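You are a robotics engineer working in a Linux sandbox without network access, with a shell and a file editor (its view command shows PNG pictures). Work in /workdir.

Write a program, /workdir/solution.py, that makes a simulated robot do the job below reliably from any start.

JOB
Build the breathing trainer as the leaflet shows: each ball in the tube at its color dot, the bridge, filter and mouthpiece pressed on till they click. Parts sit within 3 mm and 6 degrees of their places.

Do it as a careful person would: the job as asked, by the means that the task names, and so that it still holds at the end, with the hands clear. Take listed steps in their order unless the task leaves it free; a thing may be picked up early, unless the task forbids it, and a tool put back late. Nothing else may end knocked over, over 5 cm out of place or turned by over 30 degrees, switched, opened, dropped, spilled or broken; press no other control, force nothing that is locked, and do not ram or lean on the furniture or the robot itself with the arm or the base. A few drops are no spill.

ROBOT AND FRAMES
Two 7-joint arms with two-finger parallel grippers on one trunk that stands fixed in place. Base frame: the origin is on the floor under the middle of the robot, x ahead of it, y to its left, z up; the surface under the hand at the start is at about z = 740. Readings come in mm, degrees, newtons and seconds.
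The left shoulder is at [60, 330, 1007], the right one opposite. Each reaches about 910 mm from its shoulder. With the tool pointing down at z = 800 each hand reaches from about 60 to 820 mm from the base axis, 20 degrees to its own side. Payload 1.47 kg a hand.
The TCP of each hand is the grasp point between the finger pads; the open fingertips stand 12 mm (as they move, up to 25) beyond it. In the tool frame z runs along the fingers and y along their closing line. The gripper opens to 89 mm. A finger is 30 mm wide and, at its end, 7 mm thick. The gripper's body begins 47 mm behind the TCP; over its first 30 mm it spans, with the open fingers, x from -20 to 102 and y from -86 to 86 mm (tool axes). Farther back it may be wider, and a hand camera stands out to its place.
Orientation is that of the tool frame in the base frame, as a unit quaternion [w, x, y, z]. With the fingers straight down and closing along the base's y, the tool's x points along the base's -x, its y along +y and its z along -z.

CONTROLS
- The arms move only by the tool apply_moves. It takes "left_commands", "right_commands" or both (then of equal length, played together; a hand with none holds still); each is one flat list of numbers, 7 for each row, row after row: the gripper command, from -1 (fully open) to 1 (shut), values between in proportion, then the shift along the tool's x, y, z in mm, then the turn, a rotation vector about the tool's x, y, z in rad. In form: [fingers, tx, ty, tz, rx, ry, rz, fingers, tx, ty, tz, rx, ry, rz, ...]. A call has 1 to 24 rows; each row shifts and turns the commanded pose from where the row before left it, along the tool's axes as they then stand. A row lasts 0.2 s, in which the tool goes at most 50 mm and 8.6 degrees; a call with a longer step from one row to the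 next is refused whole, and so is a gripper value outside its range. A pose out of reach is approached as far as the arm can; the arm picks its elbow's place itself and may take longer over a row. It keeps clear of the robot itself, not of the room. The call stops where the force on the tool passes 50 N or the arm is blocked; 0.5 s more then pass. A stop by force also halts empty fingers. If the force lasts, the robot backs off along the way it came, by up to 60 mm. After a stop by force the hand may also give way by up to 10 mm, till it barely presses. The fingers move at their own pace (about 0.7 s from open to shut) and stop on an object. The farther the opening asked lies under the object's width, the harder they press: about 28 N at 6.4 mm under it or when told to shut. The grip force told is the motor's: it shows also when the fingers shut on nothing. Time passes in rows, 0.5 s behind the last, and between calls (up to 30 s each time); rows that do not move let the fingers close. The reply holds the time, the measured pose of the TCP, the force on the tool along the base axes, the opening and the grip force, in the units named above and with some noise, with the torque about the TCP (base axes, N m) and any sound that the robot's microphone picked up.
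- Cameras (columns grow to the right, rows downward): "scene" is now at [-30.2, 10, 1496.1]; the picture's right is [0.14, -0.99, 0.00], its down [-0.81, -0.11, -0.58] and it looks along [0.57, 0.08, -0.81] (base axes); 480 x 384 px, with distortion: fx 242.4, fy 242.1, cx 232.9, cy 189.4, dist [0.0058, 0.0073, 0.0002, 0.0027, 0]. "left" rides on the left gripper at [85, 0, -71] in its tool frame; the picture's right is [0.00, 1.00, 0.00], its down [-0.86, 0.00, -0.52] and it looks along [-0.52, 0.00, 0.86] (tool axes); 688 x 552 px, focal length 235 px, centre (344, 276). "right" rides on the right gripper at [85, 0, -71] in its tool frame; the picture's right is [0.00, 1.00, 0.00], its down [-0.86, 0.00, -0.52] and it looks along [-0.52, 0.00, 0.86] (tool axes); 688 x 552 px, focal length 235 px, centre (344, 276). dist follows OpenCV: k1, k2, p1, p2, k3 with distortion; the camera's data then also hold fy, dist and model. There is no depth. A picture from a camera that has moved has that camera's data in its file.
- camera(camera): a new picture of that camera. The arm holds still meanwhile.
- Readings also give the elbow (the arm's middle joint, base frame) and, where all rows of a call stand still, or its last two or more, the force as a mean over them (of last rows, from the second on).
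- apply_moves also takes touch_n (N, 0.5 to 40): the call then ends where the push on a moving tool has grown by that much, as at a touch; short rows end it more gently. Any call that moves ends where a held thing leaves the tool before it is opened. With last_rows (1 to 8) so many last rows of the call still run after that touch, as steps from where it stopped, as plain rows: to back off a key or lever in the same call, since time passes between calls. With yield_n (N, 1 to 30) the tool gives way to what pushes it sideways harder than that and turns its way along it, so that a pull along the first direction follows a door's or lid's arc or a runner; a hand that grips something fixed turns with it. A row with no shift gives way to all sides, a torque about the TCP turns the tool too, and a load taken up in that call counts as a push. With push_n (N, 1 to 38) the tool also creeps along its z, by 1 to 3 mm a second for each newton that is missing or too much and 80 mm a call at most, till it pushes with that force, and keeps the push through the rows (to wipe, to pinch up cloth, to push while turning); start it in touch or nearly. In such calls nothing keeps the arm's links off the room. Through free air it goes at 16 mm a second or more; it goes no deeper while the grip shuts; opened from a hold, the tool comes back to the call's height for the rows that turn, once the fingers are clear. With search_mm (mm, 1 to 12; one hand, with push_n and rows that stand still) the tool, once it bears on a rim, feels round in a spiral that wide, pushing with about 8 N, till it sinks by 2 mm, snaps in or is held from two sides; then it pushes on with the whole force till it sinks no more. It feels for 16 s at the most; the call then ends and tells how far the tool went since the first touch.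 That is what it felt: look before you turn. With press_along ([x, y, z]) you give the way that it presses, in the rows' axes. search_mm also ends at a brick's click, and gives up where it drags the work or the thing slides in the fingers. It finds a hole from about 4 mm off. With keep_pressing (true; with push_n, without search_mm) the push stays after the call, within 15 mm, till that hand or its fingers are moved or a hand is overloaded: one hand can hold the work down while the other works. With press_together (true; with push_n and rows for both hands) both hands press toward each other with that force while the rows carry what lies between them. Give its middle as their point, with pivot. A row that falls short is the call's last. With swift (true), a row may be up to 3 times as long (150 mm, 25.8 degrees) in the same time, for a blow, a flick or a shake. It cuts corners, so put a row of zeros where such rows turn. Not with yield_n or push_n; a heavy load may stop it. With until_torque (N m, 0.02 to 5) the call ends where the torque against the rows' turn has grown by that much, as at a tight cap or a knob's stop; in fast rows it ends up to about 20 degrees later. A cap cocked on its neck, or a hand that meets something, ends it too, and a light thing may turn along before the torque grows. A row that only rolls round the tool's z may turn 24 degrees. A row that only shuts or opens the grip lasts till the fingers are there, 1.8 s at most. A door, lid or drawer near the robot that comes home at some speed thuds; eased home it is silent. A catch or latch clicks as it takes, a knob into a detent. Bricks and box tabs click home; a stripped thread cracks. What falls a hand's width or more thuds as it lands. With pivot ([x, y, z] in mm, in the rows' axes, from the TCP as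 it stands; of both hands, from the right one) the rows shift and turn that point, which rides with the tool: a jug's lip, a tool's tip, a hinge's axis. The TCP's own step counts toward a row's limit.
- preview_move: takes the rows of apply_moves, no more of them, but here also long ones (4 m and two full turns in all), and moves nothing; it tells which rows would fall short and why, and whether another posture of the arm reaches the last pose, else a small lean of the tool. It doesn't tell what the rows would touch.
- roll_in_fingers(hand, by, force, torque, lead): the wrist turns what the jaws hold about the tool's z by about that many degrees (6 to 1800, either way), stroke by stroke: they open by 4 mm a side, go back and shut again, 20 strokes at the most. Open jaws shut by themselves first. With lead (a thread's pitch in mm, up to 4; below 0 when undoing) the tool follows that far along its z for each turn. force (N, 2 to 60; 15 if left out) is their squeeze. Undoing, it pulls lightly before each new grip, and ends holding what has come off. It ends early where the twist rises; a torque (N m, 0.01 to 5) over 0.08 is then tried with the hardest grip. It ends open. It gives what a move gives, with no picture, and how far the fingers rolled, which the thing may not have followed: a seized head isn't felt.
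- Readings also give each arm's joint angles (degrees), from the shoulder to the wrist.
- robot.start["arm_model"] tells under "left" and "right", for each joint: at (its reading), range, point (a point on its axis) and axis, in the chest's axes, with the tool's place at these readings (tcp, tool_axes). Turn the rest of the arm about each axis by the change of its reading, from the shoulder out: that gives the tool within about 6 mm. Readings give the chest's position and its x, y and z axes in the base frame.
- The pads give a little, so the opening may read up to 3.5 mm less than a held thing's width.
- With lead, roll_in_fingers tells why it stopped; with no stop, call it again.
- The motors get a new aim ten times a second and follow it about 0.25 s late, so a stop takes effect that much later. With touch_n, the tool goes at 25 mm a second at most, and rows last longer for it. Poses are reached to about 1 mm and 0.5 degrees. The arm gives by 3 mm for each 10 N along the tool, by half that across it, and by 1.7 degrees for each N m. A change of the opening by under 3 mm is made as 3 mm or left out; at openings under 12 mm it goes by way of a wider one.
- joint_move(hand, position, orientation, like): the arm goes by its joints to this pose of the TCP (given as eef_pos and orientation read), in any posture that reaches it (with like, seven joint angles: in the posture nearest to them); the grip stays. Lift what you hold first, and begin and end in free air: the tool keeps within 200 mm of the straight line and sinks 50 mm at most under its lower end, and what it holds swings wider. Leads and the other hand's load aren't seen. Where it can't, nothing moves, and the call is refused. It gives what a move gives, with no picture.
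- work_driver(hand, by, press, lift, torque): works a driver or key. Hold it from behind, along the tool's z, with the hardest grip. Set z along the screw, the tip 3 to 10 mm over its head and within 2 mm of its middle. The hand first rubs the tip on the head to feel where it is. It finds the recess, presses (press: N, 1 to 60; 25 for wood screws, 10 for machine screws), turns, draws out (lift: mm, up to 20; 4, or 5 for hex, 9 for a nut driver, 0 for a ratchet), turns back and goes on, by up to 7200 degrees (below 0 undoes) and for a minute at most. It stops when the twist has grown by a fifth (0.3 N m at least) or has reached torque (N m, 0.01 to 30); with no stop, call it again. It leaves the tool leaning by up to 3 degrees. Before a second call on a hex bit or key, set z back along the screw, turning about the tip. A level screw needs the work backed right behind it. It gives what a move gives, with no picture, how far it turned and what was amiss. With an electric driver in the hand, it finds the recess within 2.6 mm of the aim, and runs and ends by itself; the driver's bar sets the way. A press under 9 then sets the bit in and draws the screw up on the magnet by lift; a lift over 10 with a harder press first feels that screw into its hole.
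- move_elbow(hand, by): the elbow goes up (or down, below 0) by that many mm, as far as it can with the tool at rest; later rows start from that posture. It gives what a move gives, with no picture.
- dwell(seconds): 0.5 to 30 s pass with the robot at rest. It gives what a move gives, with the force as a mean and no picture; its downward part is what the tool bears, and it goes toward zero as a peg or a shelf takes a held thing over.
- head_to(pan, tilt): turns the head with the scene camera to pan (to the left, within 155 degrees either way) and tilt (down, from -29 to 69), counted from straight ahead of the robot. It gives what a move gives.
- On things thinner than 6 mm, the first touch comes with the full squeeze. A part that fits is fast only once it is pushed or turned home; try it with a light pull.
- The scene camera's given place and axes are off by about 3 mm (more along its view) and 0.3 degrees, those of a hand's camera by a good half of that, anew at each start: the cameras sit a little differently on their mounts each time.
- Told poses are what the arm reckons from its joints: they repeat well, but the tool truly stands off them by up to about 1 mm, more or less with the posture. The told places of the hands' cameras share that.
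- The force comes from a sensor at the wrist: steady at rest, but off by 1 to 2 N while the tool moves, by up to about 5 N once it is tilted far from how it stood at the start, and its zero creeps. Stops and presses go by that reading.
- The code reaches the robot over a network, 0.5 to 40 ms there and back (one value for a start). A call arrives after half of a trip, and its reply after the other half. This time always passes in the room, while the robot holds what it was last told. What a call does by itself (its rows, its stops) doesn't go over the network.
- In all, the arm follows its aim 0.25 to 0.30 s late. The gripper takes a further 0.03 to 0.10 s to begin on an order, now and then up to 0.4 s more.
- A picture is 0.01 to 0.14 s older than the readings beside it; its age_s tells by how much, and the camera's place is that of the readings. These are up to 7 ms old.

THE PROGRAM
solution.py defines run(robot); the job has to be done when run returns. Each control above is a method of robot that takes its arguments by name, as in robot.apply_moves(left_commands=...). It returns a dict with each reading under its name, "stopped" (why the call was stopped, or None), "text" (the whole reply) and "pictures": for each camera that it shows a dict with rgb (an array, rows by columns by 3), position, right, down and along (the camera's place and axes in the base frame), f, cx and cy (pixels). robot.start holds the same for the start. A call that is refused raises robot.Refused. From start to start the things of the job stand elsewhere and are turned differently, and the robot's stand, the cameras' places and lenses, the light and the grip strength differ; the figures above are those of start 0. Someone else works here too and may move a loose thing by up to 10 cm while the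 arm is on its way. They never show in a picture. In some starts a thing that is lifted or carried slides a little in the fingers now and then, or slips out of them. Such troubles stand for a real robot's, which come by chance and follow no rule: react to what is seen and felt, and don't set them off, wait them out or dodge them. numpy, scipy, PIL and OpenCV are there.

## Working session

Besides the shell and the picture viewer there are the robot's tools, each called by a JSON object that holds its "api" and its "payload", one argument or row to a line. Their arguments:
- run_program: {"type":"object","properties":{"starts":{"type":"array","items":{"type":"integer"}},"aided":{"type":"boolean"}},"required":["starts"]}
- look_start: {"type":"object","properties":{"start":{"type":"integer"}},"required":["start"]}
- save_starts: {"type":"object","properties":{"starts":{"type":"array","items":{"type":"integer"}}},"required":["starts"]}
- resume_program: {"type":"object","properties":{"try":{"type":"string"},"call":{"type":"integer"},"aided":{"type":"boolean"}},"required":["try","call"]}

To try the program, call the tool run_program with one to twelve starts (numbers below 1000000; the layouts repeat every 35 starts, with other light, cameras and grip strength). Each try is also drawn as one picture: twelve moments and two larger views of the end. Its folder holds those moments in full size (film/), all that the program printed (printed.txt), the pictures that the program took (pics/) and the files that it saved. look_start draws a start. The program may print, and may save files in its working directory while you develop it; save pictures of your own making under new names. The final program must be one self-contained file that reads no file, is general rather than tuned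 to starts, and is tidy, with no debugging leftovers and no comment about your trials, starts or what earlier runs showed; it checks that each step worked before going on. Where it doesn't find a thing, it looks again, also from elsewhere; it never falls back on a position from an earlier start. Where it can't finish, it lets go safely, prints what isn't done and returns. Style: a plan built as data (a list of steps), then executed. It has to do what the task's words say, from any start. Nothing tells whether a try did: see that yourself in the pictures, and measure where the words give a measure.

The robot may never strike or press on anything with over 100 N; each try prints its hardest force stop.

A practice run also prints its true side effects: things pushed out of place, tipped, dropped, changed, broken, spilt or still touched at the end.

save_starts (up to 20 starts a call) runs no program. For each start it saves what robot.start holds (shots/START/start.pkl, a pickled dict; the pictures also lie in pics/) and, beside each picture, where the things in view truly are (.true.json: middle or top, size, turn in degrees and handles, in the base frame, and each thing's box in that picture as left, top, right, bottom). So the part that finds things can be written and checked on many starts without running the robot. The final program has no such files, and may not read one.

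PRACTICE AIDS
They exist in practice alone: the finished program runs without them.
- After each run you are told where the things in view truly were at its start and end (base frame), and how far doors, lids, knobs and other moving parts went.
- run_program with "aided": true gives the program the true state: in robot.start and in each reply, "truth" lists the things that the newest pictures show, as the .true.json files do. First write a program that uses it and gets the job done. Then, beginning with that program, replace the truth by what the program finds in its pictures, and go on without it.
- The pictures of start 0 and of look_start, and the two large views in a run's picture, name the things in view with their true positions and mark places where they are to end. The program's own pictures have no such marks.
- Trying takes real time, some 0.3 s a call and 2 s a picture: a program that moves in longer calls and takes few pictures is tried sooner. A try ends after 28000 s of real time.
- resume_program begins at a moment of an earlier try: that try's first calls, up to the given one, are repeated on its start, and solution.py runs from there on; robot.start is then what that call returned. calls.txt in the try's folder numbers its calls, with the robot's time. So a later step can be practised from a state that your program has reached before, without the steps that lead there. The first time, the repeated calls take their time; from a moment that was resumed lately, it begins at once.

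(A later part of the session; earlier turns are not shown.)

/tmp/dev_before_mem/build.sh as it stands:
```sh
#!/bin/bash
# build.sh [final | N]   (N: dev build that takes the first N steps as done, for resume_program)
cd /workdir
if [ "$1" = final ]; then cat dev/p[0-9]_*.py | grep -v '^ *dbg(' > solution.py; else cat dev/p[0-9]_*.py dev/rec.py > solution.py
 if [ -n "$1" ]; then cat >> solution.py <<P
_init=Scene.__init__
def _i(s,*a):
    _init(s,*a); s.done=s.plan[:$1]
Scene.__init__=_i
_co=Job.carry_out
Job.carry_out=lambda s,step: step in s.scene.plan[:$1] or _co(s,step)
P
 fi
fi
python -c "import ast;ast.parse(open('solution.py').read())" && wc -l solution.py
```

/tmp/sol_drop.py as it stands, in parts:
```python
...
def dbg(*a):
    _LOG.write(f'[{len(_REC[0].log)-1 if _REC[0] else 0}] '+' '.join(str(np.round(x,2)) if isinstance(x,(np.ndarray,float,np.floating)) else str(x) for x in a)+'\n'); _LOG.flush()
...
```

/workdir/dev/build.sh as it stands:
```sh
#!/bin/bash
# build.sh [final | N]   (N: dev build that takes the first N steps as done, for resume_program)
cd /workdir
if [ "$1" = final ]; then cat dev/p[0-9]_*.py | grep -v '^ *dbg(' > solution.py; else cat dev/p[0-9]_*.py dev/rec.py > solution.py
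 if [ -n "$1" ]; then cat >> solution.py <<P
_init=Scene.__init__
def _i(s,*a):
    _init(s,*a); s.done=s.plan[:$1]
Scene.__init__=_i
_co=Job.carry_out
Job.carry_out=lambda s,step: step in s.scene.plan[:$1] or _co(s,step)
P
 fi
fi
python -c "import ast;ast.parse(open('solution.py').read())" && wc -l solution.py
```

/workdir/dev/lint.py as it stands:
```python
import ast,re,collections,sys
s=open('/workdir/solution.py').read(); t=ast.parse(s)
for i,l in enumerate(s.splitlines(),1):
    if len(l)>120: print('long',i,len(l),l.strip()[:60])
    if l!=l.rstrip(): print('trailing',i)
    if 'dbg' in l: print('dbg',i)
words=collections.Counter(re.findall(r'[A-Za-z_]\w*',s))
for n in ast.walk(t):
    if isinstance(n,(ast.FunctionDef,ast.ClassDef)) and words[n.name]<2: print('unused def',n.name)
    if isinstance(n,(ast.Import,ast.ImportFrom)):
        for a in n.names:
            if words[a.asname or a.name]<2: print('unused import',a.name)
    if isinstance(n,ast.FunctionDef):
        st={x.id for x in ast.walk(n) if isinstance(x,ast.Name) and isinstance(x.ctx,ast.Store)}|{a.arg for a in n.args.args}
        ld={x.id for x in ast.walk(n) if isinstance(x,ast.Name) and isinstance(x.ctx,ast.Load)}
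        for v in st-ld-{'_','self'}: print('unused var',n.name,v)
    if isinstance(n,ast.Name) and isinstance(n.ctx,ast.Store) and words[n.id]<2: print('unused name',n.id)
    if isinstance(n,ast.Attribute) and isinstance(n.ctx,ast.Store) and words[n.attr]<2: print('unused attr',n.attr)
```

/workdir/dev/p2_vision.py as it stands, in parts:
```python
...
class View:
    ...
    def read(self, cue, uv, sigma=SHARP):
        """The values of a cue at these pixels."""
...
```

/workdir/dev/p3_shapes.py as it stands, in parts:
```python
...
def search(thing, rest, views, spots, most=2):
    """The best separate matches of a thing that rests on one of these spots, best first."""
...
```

{"api": "run_program", "payload": {
  "starts": [466,475,476,479,480,483,486,487]
}}

```text
start 466: the program ran to its end; ended at 450 s after 340 calls; force stops 0; side effects: none; picture: runs/041_start466/film.png
truly, at the start (base frame, mm): air tube middle [550.0, 170.0, 801.0], turned -90.0 degrees; float ball middle [497.0, -254.0, 751.0], turned -107.0 degrees; air tube middle [507.0, 219.0, 801.0], turned 163.0 degrees; float ball middle [341.0, 214.0, 751.0], turned 140.0 degrees; air tube middle [459.0, 151.0, 801.0], turned -12.0 degrees; float ball middle [443.0, -98.0, 760.0], turned -40.0 degrees; top bridge middle [405.0, 40.0, 759.0], turned -90.0 degrees; air filter middle [491.0, -158.0, 768.0], turned 151.0 degrees; hose mouthpiece middle [671.0, -193.0, 753.0], turned -14.0 degrees; trainer base middle [508.0, 20.0, 809.0], turned -90.0 degrees; trainer kit board middle [490.0, 20.0, 750.0], turned -90.0 degrees; day cup middle [560.0, -374.0, 755.0], turned -90.0 degrees; day cup middle [630.0, -353.0, 755.0], turned -90.0 degrees; day cup middle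 [560.0, -447.0, 755.0], turned -90.0 degrees
truly, at the end (base frame, mm): air tube middle [530.0, 3.0, 817.0], turned -75.0 degrees; air tube middle [529.0, -31.0, 817.0], turned 163.0 degrees; air tube middle [530.0, 37.0, 817.0], turned 16.0 degrees; float ball middle [529.0, -31.0, 776.0], turned 64.0 degrees; top bridge middle [530.0, 20.0, 873.0], turned -91.0 degrees; air filter middle [486.0, 71.0, 785.0], turned -149.0 degrees; hose mouthpiece middle [486.0, 72.0, 833.0], turned -88.0 degrees; day cup middle [560.0, -374.0, 755.0], turned -90.0 degrees; day cup middle [560.0, -447.0, 755.0], turned -90.0 degrees; day cup middle [560.0, -520.0, 755.0], turned -90.0 degrees; day cup middle [630.0, -353.0, 755.0], turned -90.0 degrees; day cup middle [630.0, -425.0, 755.0], turned -90.0 degrees; day cup middle [630.0, -497.0, 755.0], turned -90.0 degrees

start 475: the program ran to its end; ended at 564 s after 418 calls; force stops 0; side effects: none; picture: runs/041_start475/film.png
truly, at the start (base frame, mm): air tube middle [484.0, -30.0, 801.0], turned -146.0 degrees; float ball middle [325.0, -310.0, 760.0], turned 60.0 degrees; air tube middle [384.0, 115.0, 801.0], turned -117.0 degrees; float ball middle [271.0, 90.0, 760.0], turned 35.0 degrees; air tube middle [358.0, 45.0, 801.0], turned -143.0 degrees; float ball middle [285.0, -253.0, 760.0], turned -133.0 degrees; top bridge middle [305.0, -60.0, 759.0], turned -90.0 degrees; air filter middle [398.0, -282.0, 768.0], turned -78.0 degrees; hose mouthpiece middle [548.0, -352.0, 753.0], turned -66.0 degrees; day cup middle [460.0, -474.0, 755.0], turned -90.0 degrees; trainer base middle [408.0, -80.0, 809.0], turned -90.0 degrees; day cup middle [530.0, -453.0, 755.0], turned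 -90.0 degrees; trainer kit board middle [390.0, -80.0, 750.0], turned -90.0 degrees; timer battery middle [610.0, -467.0, 769.0], turned -90.0 degrees; day cup middle [530.0, -525.0, 755.0], turned -90.0 degrees; day cup middle [460.0, -547.0, 755.0], turned -90.0 degrees
truly, at the end (base frame, mm): air tube middle [430.0, -64.0, 817.0], turned -72.0 degrees; float ball middle [429.0, -64.0, 776.0], turned 133.0 degrees; air tube middle [429.0, -132.0, 817.0], turned -87.0 degrees; float ball middle [429.0, -97.0, 776.0], turned -102.0 degrees; air tube middle [429.0, -98.0, 817.0], turned -113.0 degrees; float ball middle [429.0, -133.0, 776.0], turned -119.0 degrees; top bridge middle [429.0, -80.0, 873.0], turned -90.0 degrees; air filter middle [386.0, -29.0, 785.0], turned 135.0 degrees; hose mouthpiece middle [386.0, -29.0, 833.0], turned 89.0 degrees; day cup middle [460.0, -474.0, 755.0], turned -90.0 degrees; day cup middle [530.0, -453.0, 755.0], turned -90.0 degrees; day cup middle [460.0, -547.0, 755.0], turned -90.0 degrees; day cup middle [530.0, -525.0, 755.0], turned -90.0 degrees; timer battery middle [610.0, -467.0, 769.0], turned -90.0 degrees; trainer base middle [409.0, -80.0, 809.0], turned -90.0 degrees; day cup middle [460.0, -620.0, 755.0], turned -90.0 degrees
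standing parts up: the right arm stopped in row 10 (right hand): the held thing left the tool; the commanded pose is now the measured one
standing parts up: the mouthpiece is not where it was

start 476: the program ran to its end; ended at 456 s after 348 calls; force stops 0; side effects: none; picture: runs/041_start476/film.png
truly, at the start (base frame, mm): air tube middle [501.0, 160.0, 801.0], turned 62.0 degrees; float ball middle [359.0, -201.0, 760.0], turned 105.0 degrees; air tube middle [420.0, 240.0, 801.0], turned -90.0 degrees; float ball middle [351.0, 206.0, 760.0], turned -110.0 degrees; air tube middle [375.0, 145.0, 801.0], turned -22.0 degrees; float ball middle [265.0, -155.0, 760.0], turned -150.0 degrees; top bridge middle [308.0, -34.0, 759.0], turned 89.0 degrees; air filter middle [417.0, -155.0, 768.0], turned -141.0 degrees; hose mouthpiece middle [481.0, -256.0, 757.0], turned 40.0 degrees; trainer base middle [408.0, 20.0, 809.0], turned -90.0 degrees; trainer kit board middle [390.0, 20.0, 750.0], turned -90.0 degrees; breathing trainer leaflet middle [745.0, -37.0, 873.0], turned -102.0 degrees
truly, at the end (base frame, mm): air tube middle [430.0, 5.0, 817.0], turned 76.0 degrees; float ball middle [430.0, 40.0, 776.0], turned 165.0 degrees; air tube middle [430.0, -29.0, 817.0], turned -91.0 degrees; float ball middle [431.0, 4.0, 776.0], turned 99.0 degrees; air tube middle [431.0, 38.0, 817.0], turned 10.0 degrees; float ball middle [429.0, -29.0, 776.0], turned -91.0 degrees; top bridge middle [430.0, 21.0, 873.0], turned 90.0 degrees; air filter middle [386.0, 73.0, 785.0], turned -141.0 degrees; hose mouthpiece middle [387.0, 74.0, 833.0], turned -89.0 degrees; day cup middle [460.0, -374.0, 755.0], turned -90.0 degrees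; day cup middle [460.0, -447.0, 755.0], turned -90.0 degrees; day cup middle [530.0, -353.0, 755.0], turned -90.0 degrees; day cup middle [530.0, -425.0, 755.0], turned -90.0 degrees; day cup middle [460.0, -520.0, 755.0], turned -90.0 degrees; day cup middle [530.0, -497.0, 755.0], turned -90.0 degrees; timer battery middle [610.0, -367.0, 769.0], turned -90.0 degrees

start 479: the program ran to its end; ended at 555 s after 412 calls; force stops 0; side effects: none; picture: runs/041_start479/film.png
truly, at the start (base frame, mm): air tube middle [634.0, 60.0, 754.0], turned -92.0 degrees; float ball middle [377.0, -289.0, 760.0], turned -123.0 degrees; air tube middle [470.0, 190.0, 801.0], turned -90.0 degrees; float ball middle [322.0, 169.0, 760.0], turned -148.0 degrees; air tube middle [394.0, 137.0, 801.0], turned 114.0 degrees; float ball middle [368.0, -145.0, 760.0], turned 32.0 degrees; top bridge middle [355.0, -10.0, 759.0], turned -90.0 degrees; air filter middle [455.0, -170.0, 768.0], turned -90.0 degrees; hose mouthpiece middle [608.0, -197.0, 758.0], turned 37.0 degrees; trainer base middle [458.0, -30.0, 809.0], turned -90.0 degrees; trainer kit board middle [440.0, -30.0, 750.0], turned -90.0 degrees; day cup middle [510.0, -424.0, 755.0], turned -90.0 degrees; day cup middle [580.0, -403.0, 755.0], turned -90.0 degrees
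truly, at the end (base frame, mm): air tube middle [478.0, -48.0, 817.0], turned 130.0 degrees; float ball middle [479.0, -14.0, 776.0], turned -47.0 degrees; air tube middle [479.0, -82.0, 817.0], turned -74.0 degrees; float ball middle [479.0, -48.0, 776.0], turned 167.0 degrees; air tube middle [479.0, -14.0, 817.0], turned 161.0 degrees; float ball middle [479.0, -82.0, 776.0], turned 106.0 degrees; top bridge middle [479.0, -31.0, 873.0], turned -90.0 degrees; air filter middle [434.0, 20.0, 785.0], turned -165.0 degrees; hose mouthpiece middle [435.0, 21.0, 833.0], turned -91.0 degrees; day cup middle [510.0, -424.0, 755.0], turned -90.0 degrees; day cup middle [510.0, -497.0, 755.0], turned -90.0 degrees; day cup middle [580.0, -403.0, 755.0], turned -90.0 degrees; day cup middle [580.0, -475.0, 755.0], turned -90.0 degrees; day cup middle [510.0, -570.0, 755.0], turned -90.0 degrees; day cup middle [580.0, -547.0, 755.0], turned -90.0 degrees; timer battery middle [660.0, -417.0, 769.0], turned -90.0 degrees

start 480: the program ran to its end; ended at 505 s after 379 calls; force stops 0; side effects: none; picture: runs/041_start480/film.png
truly, at the start (base frame, mm): air tube middle [502.0, 9.0, 801.0], turned -142.0 degrees; float ball middle [243.0, -257.0, 751.0], turned -93.0 degrees; air tube middle [420.0, 140.0, 801.0], turned -90.0 degrees; float ball middle [290.0, 151.0, 760.0], turned 73.0 degrees; air tube middle [385.0, 41.0, 801.0], turned -59.0 degrees; float ball middle [347.0, -289.0, 760.0], turned 97.0 degrees; top bridge middle [276.0, -99.0, 759.0], turned 132.0 degrees; air filter middle [405.0, -220.0, 768.0], turned -90.0 degrees; hose mouthpiece middle [479.0, -385.0, 753.0], turned -57.0 degrees; trainer base middle [408.0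, -80.0, 809.0], turned -90.0 degrees; trainer kit board middle [390.0, -80.0, 750.0], turned -90.0 degrees; breathing trainer leaflet middle [722.0, -117.0, 873.0], turned -75.0 degrees; day cup middle [460.0, -474.0, 755.0], turned -90.0 degrees; day cup middle [530.0, -453.0, 755.0], turned -90.0 degrees; timer battery middle [610.0, -467.0, 769.0], turned -90.0 degrees
truly, at the end (base frame, mm): air tube middle [430.0, -96.0, 817.0], turned -73.0 degrees; float ball middle [431.0, -63.0, 776.0], turned -93.0 degrees; air tube middle [430.0, -130.0, 817.0], turned -75.0 degrees; float ball middle [430.0, -96.0, 776.0], turned -16.0 degrees; air tube middle [430.0, -63.0, 817.0], turned -28.0 degrees; float ball middle [431.0, -130.0, 776.0], turned 110.0 degrees; top bridge middle [430.0, -79.0, 873.0], turned 90.0 degrees; air filter middle [386.0, -28.0, 785.0], turned 149.0 degrees; hose mouthpiece middle [386.0, -28.0, 834.0], turned 90.0 degrees; day cup middle [460.0, -474.0, 755.0], turned -90.0 degrees; day cup middle [530.0, -453.0, 755.0], turned -90.0 degrees; day cup middle [460.0, -547.0, 755.0], turned -90.0 degrees; day cup middle [530.0, -525.0, 755.0], turned -90.0 degrees; timer battery middle [610.0, -467.0, 769.0], turned -90.0 degrees; trainer base middle [410.0, -79.0, 809.0], turned -90.0 degrees; day cup middle [460.0, -620.0, 755.0], turned -90.0 degrees
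tube at the yellow dot: the left arm stopped in row 5 (left hand): the held thing left the tool; the commanded pose is now the measured one

start 483: the program ran to its end; ended at 467 s after 350 calls; force stops 0; side effects: none; picture: runs/041_start483/film.png
truly, at the start (base frame, mm): air tube middle [510.0, 26.0, 801.0], turned -2.0 degrees; float ball middle [343.0, -304.0, 760.0], turned 88.0 degrees; air tube middle [420.0, 140.0, 801.0], turned -90.0 degrees; float ball middle [294.0, 114.0, 760.0], turned -1.0 degrees; air tube middle [369.0, 46.0, 801.0], turned -173.0 degrees; float ball middle [265.0, -233.0, 760.0], turned 14.0 degrees; top bridge middle [287.0, -60.0, 759.0], turned -61.0 degrees; air filter middle [406.0, -251.0, 768.0], turned 15.0 degrees; hose mouthpiece middle [452.0, -323.0, 762.0], turned -44.0 degrees; trainer base middle [408.0, -80.0, 809.0], turned -90.0 degrees; trainer kit board middle [390.0, -80.0, 750.0], turned -90.0 degrees; day cup middle [460.0, -474.0, 755.0], turned -90.0 degrees; day cup middle [530.0, -453.0, 755.0], turned -90.0 degrees; breathing trainer leaflet middle [735.0, -81.0, 873.0], turned -98.0 degrees; timer battery middle [610.0, -467.0, 769.0], turned -90.0 degrees; day cup middle [530.0, -525.0, 755.0], turned -90.0 degrees
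truly, at the end (base frame, mm): air tube middle [430.0, -97.0, 817.0], turned 27.0 degrees; air tube middle [429.0, -131.0, 817.0], turned -75.0 degrees; float ball middle [429.0, -97.0, 776.0], turned -17.0 degrees; air tube middle [429.0, -63.0, 817.0], turned -143.0 degrees; float ball middle [430.0, -130.0, 776.0], turned 73.0 degrees; top bridge middle [429.0, -80.0, 873.0], turned -90.0 degrees; air filter middle [386.0, -29.0, 785.0], turned 44.0 degrees; hose mouthpiece middle [386.0, -29.0, 834.0], turned 91.0 degrees; day cup middle [460.0, -474.0, 755.0], turned -90.0 degrees; day cup middle [530.0, -453.0, 755.0], turned -90.0 degrees; day cup middle [460.0, -547.0, 755.0], turned -90.0 degrees; day cup middle [530.0, -525.0, 755.0], turned -90.0 degrees; timer battery middle [610.0, -467.0, 769.0], turned -90.0 degrees; trainer base middle [409.0, -80.0, 809.0], turned -90.0 degrees; day cup middle [460.0, -620.0, 755.0], turned -90.0 degrees; timer battery middle [610.0, -513.0, 769.0], turned -90.0 degrees

start 486: the program ran to its end; ended at 503 s after 376 calls; force stops 0; side effects: none; picture: runs/041_start486/film.png
truly, at the start (base frame, mm): air tube middle [593.0, 168.0, 754.0], turned -90.0 degrees; float ball middle [286.0, -223.0, 760.0], turned 2.0 degrees; air tube middle [420.0, 240.0, 801.0], turned -90.0 degrees; float ball middle [293.0, 206.0, 760.0], turned 32.0 degrees; air tube middle [375.0, 170.0, 801.0], turned -90.0 degrees; float ball middle [266.0, -85.0, 760.0], turned -148.0 degrees; top bridge middle [310.0, 16.0, 759.0], turned -87.0 degrees; air filter middle [402.0, -164.0, 768.0], turned -177.0 degrees; hose mouthpiece middle [497.0, -233.0, 762.0], turned 15.0 degrees; trainer base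 middle [408.0, 20.0, 809.0], turned -90.0 degrees; trainer kit board middle [390.0, 20.0, 750.0], turned -90.0 degrees; day cup middle [530.0, -353.0, 755.0], turned -90.0 degrees; day cup middle [460.0, -374.0, 755.0], turned -90.0 degrees; breathing trainer leaflet middle [733.0, -80.0, 873.0], turned -101.0 degrees; timer battery middle [610.0, -367.0, 769.0], turned -90.0 degrees; day cup middle [530.0, -425.0, 755.0], turned -90.0 degrees
truly, at the end (base frame, mm): air tube middle [429.0, 5.0, 817.0], turned -105.0 degrees; float ball middle [429.0, 40.0, 776.0], turned 62.0 degrees; air tube middle [429.0, -30.0, 817.0], turned -90.0 degrees; float ball middle [429.0, 4.0, 776.0], turned 3.0 degrees; air tube middle [430.0, 39.0, 817.0], turned -60.0 degrees; float ball middle [430.0, -29.0, 776.0], turned -58.0 degrees; top bridge middle [429.0, 22.0, 873.0], turned -90.0 degrees; air filter middle [385.0, 73.0, 785.0], turned -132.0 degrees; hose mouthpiece middle [385.0, 74.0, 833.0], turned -89.0 degrees; day cup middle [460.0, -374.0, 755.0], turned -90.0 degrees; day cup middle [460.0, -447.0, 755.0], turned -90.0 degrees; day cup middle [530.0, -353.0, 755.0], turned -90.0 degrees; day cup middle [530.0, -425.0, 755.0], turned -90.0 degrees; day cup middle [460.0, -520.0, 755.0], turned -90.0 degrees; day cup middle [530.0, -497.0, 755.0], turned -90.0 degrees; timer battery middle [610.0, -367.0, 769.0], turned -90.0 degrees

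start 487: the program ran to its end; ended at 483 s after 369 calls; force stops 0; side effects: none; picture: runs/041_start487/film.png
truly, at the start (base frame, mm): air tube middle [505.0, 85.0, 801.0], turned 152.0 degrees; float ball middle [296.0, -205.0, 760.0], turned -151.0 degrees; air tube middle [420.0, 240.0, 801.0], turned -90.0 degrees; float ball middle [298.0, 240.0, 760.0], turned -167.0 degrees; air tube middle [392.0, 151.0, 801.0], turned -1.0 degrees; float ball middle [264.0, -127.0, 760.0], turned -75.0 degrees; top bridge middle [276.0, 13.0, 759.0], turned -111.0 degrees; air filter middle [406.0, -147.0, 768.0], turned -88.0 degrees; hose mouthpiece middle [429.0, -213.0, 762.0], turned -70.0 degrees; trainer base middle [408.0, 20.0, 809.0], turned -90.0 degrees; trainer kit board middle [390.0, 20.0, 750.0], turned -90.0 degrees; day cup middle [530.0, -353.0, 755.0], turned -90.0 degrees; day cup middle [460.0, -374.0, 755.0], turned -90.0 degrees; timer battery middle [610.0, -367.0, 769.0], turned -90.0 degrees; breathing trainer leaflet middle [743.0, 143.0, 873.0], turned -84.0 degrees; day cup middle [530.0, -425.0, 755.0], turned -90.0 degrees
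truly, at the end (base frame, mm): air tube middle [430.0, 38.0, 817.0], turned -178.0 degrees; float ball middle [428.0, 39.0, 776.0], turned -16.0 degrees; air tube middle [429.0, -29.0, 817.0], turned -90.0 degrees; float ball middle [428.0, 4.0, 776.0], turned 57.0 degrees; air tube middle [429.0, 5.0, 817.0], turned 14.0 degrees; float ball middle [429.0, -29.0, 776.0], turned -29.0 degrees; top bridge middle [429.0, 21.0, 873.0], turned -90.0 degrees; air filter middle [385.0, 72.0, 785.0], turned -164.0 degrees; hose mouthpiece middle [386.0, 73.0, 833.0], turned 88.0 degrees; day cup middle [460.0, -374.0, 755.0], turned -90.0 degrees; day cup middle [460.0, -447.0, 755.0], turned -90.0 degrees; day cup middle [530.0, -353.0, 755.0], turned -90.0 degrees; day cup middle [530.0, -425.0, 755.0], turned -90.0 degrees; day cup middle [460.0, -520.0, 755.0], turned -90.0 degrees; day cup middle [530.0, -497.0, 755.0], turned -90.0 degrees; timer battery middle [610.0, -367.0, 769.0], turned -90.0 degrees
filter on the port: the filter is not where it was
```

```bash
cd /workdir; cat > /tmp/sp2.py <<'E'
import glob,re,numpy as np,sys
for d in sorted(glob.glob(f'runs/{sys.argv[1]}_start*')):
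    L=open(d+'/dbg.txt').read().splitlines(); out=[];last=None;mx=(0,'')
    for l in L:
        w=l.replace('[',' ').replace(']',' ').split()
        if len(w)<3: continue
        if w[1]=='base': base=np.array(w[2:4],float)
        if w[1]=='grasp':
            last=w[2]; mx=max(mx,(float(w[w.index('cost')+1]),last))
        if w[1]=='spot':
            m=re.search(r'spot (\S+) \[(.*?)\] (\S+) (\S+) (\S+)',l); p=np.array(m[2].split(),float)
            out.append((last[0],m[1],*np.round(p[:2]-base).astype(int).tolist(),round(float(m[5]),1)))
    print(d[-3:],out,'worst grasp',mx,'twists',sum(' twist ' in l for l in L))
E
python /tmp/sp2.py 041; grep -v travel runs/041_start475/dbg.txt | grep -v "found\|overview\|lens" | sed -n 3,32p | cut -c1-190;  grep -B3 -A14 SETBACK runs/041_start487/dbg.txt | grep -v travel | cut -c1-170
```

```text
466 [('m', '0', 61, -145, 5.9)] worst grasp (32.17, 'mouthpiece') twists 0
475 [('m', '90', 42, -146, 5.7), ('m', '0', -39, -146, 7.3)] worst grasp (34.49, 'mouthpiece') twists 0
476 [('m', '0', 61, -145, 8.9)] worst grasp (20.19, 'mouthpiece') twists 0
479 [('m', '90', -19, -224, 6.1), ('m', '0', -39, -184, 7.3), ('t', '0', -119, 156, 10.5)] worst grasp (60.82, 'mouthpiece') twists 0
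480 [('m', '0', 2, -205, 7.1)] worst grasp (27.59, 'mouthpiece') twists 0
483 [('m', '0', 61, -144, 5.5)] worst grasp (16.12, 'mouthpiece') twists 0
486 [('m', '0', 62, -145, 6.1), ('t', '0', -98, 135, 11.8)] worst grasp (31.3, 'mouthpiece') twists 0
487 [('m', '0', -39, -225, 7.1)] worst grasp (10.57, 'mouthpiece') twists 0
[23] survey [('red ball', [326.0, -309.0, 760.0], 0), ('yellow ball', [271.0, 90.0, 760.0], 0), ('green ball', [286.0, -252.0, 760.0], 0), ('bridge', [308.0, -59.0, 760.0], 0), ('filter', [3
[24] grasp mouthpiece right cost 32.02 [ 583.83 -335.07  774.31] -155.69 25 43 [ 1.99  0.   18.74] refused 0
[31] hover mouthpiece [ 549.59 -353.07  753.21] 25.31 92.18 shift 3.73 score 0.51
[32] grasp mouthpiece right cost 31.87 [ 574.55 -341.47  772.41] -155.06 -35 43 [-5.41  0.   18.09] refused 0
[36] closed 27.2 [0.05 0.87 0.49] [-0.1  0.2  0.3]
[39] spot 90 [ 450.51 -225.06  763.  ] -60.0 -32.82 5.73
[40] SETBACK the right arm stopped in row 10 (right hand): the held thing left the tool; the commanded pose is now the measured one
[61] base [408.45 -80.02 749.  ] 0.12 0.75
[61] survey [('red ball', [326.0, -309.0, 760.0], 0), ('yellow ball', [271.0, 90.0, 760.0], 0), ('green ball', [286.0, -252.0, 760.0], 0), ('bridge', [308.0, -59.0, 760.0], 0), ('filter', [3
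[64] grasp mouthpiece right cost 34.49 [ 505.06 -319.19  784.54] -109.68 -45 40 [-8.99  0.   18.9 ] refused 0
[71] hover mouthpiece [ 493.41 -304.84  761.8 ] -93.43 87.33 shift 16.21 score 0.23
[71] SETBACK the mouthpiece is not where it was
[92] base [408.89 -79.06 749.  ] -0.04 0.75
[92] survey [('red ball', [326.0, -309.0, 760.0], 0), ('yellow ball', [271.0, 90.0, 760.0], 0), ('green ball', [286.0, -252.0, 760.0], 0), ('bridge', [307.0, -59.0, 760.0], 0), ('filter', [3
[95] grasp mouthpiece right cost 22.21 [ 494.82 -281.21  784.11] -89.27 -45 40 [-8.99  0.   18.9 ] refused 0
[102] hover mouthpiece [ 494.31 -280.98  762.66] -91.85 91.36 shift 2.12 score 0.44
[103] grasp mouthpiece right cost 22.44 [ 494.3  -282.5   780.01] -90.48 -45 40 [-7.22  0.   17.13] refused 0
[107] closed 23.6 [ 0.3  -0.   -0.21] [-0.2  0.2  0.3]
[109] spot 0 [ 370.3  -225.02  791.5 ] -90.0 46.36 7.32
[112] in hand mouthpiece foot off [ 0.75  0.22 -0.17] turn [ 0.46 -0.48  1.56] score 0.25 0.25 w 23.6 
[115] down [0.28 0.45 0.77] [ 0.3 -0.1  0.9]
[117] eased [ 0.3 -0.1  0.7]
[122] grasp tube left cost 0.38 [483.38 -30.34 852.76] 15.0 0 44 [ 0.    0.   11.76] refused 0
[126] hover tube [482.87 -30.47 801.5 ] 0.0 0.0 shift 0.53 score 0.4
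[127] grasp tube left cost 0.38 [482.87 -30.47 852.76] 15.0 0 44 [ 0.    0.   11.76] refused 0
[131] closed 27.2 [-0.17 -0.53  0.04] [0.  0.1 0. ]
[132] stance [np.float64(4.5851294012114145), np.float64(5.99040261870271)]
[136] in hand tube foot off [ 0.6   0.27 -0.18] turn [ 0.2  -0.45  0.  ] score 0.35 0.35 w 27.2 
[136] base [409.23 -80.49 749.  ] 0.02 0.75
[140] in hand tube foot off [-0.05 -0.24  0.01] turn [-0.08  0.07  0.  ] score 0.35 0.35 w 27.2 
[256] grasp filter right cost 1.18 [ 403.05 -144.3   779.81] -45.0 22 62 [ 0.    0.   11.66] refused 0
[260] hover filter [ 408.16 -150.56  768.5 ] 0.0 0.0 shift 3.77 score 0.06
[260] SETBACK the filter is not where it was
[281] base [409.25  19.78 749.  ] 0.35 0.72
[281]   found mouthpiece [ 369.12 -205.04  791.5 ] 0.0 0.52
[281]   found filter [335.74 -88.83 768.5 ] 0.0 0.69
[281] survey [('mouthpiece', [369.0, -205.0, 792.0], 0), ('filter', [336.0, -89.0, 768.0], 0)]
[284] grasp filter right cost 2.62 [334.61 -93.05 779.81] -285.0 22 62 [ 0.    0.   11.66] refused 0
[289] hover filter [336.42 -89.01 768.5 ] 0.0 0.0 shift 0.71 score 0.64
[290] grasp filter right cost 2.62 [335.29 -93.23 779.81] -285.0 22 62 [ 0.    0.   11.66] refused 0
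```

```bash
cd /workdir; dev/build.sh final; python dev/lint.py; cp solution.py dev/final_v3.py; diff dev/final_v2.py solution.py
```

```text
1734 solution.py
622,623c622,625
< # from the fingertips that lies, the tool's tilt, and how far off the pads' middle it may lie.
< Grip = namedtuple('Grip', 'width height bite tilt shifts', defaults=(0, (0, 4, -4, 8, -8)))
---
> # from the fingertips that lies, the tool's tilt, how far off the pads' middle it may lie, and
> # by how much the fingers' closing line is twisted from the thing's x.
> Grip = namedtuple('Grip', 'width height bite tilt shifts twists', defaults=(0, (0, 4, -4, 8, -8), (0,)))
> LONG_WAY = Grip(27, 72, 12, twists=(90,))       # on the oval end of the mouthpiece
639c641
<         """Whether its yaw matters; the fingers then close along its x."""
---
>         """Whether its yaw matters; to fit it, the fingers then close along its x."""
680c682,683
<                    (Grip(17, 72, 12),), ((24, 37), (24, 47), (27, 9)))
---
>                    (Grip(17, 72, 12), LONG_WAY, Grip(22.7, 72, 12, twists=(45, -45))),
>                    ((24, 37), (24, 47), (27, 9)))
996,997c999,1001
<         for shift in grip.shifts:
<             yield Hold(14 * rank + 0.7 * abs(shift), frame, grip.width, grip.height, yaw, grip.tilt, shift, grip.bite)
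---
>         for shift, twist in product(grip.shifts, grip.twists):
>             cost = 14 * rank + 0.7 * abs(shift)
>             yield Hold(cost, frame, grip.width, grip.height, yaw + twist, grip.tilt, shift, grip.bite)
1204c1208,1214
< Load = namedtuple('Load', 'thing held contact width rest')
---
> class Load(namedtuple('Load', 'thing held contact width rest')):
>     """A part in the fingers."""
> 
>     @property
>     def makeshift(self):
>         """Whether it is held by an end or askew, which only serves to move it to a better place."""
>         return abs(self.contact[0]) > 20 or self.thing.square and abs(self.held.axes[1, 0]) < 0.9
1215d1224
<     TWISTING_GRIP = Grip(27, 72, 12)    # on the mouthpiece, the long way: the fingers then pass the bridge
1465c1474
<             in_the_way = abs(self.scene.base.to_local(spot)[1] - 10) < 130
---
>             in_the_way = max(0, 145 - abs(self.scene.base.to_local(spot)[1]))
1467c1476
<             options.append((cost + 2 * crowded + 12 * in_the_way, middle, pose))
---
>             options.append((cost + 2 * crowded + in_the_way / 3, middle, pose))
1616,1617c1625,1626
<         """Take hold of the seated mouthpiece where it stands askew, and twist it into line with the base."""
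<         arm, grip = self.arm, self.TWISTING_GRIP
---
>         """Twist the seated mouthpiece into line with the base; taking it the long way, the fingers pass the bridge."""
>         arm, grip = self.arm, LONG_WAY
1653c1662
<             if abs(self.load.contact[0]) > 20:      # only an end of it was free
---
>             if self.load.makeshift:
```

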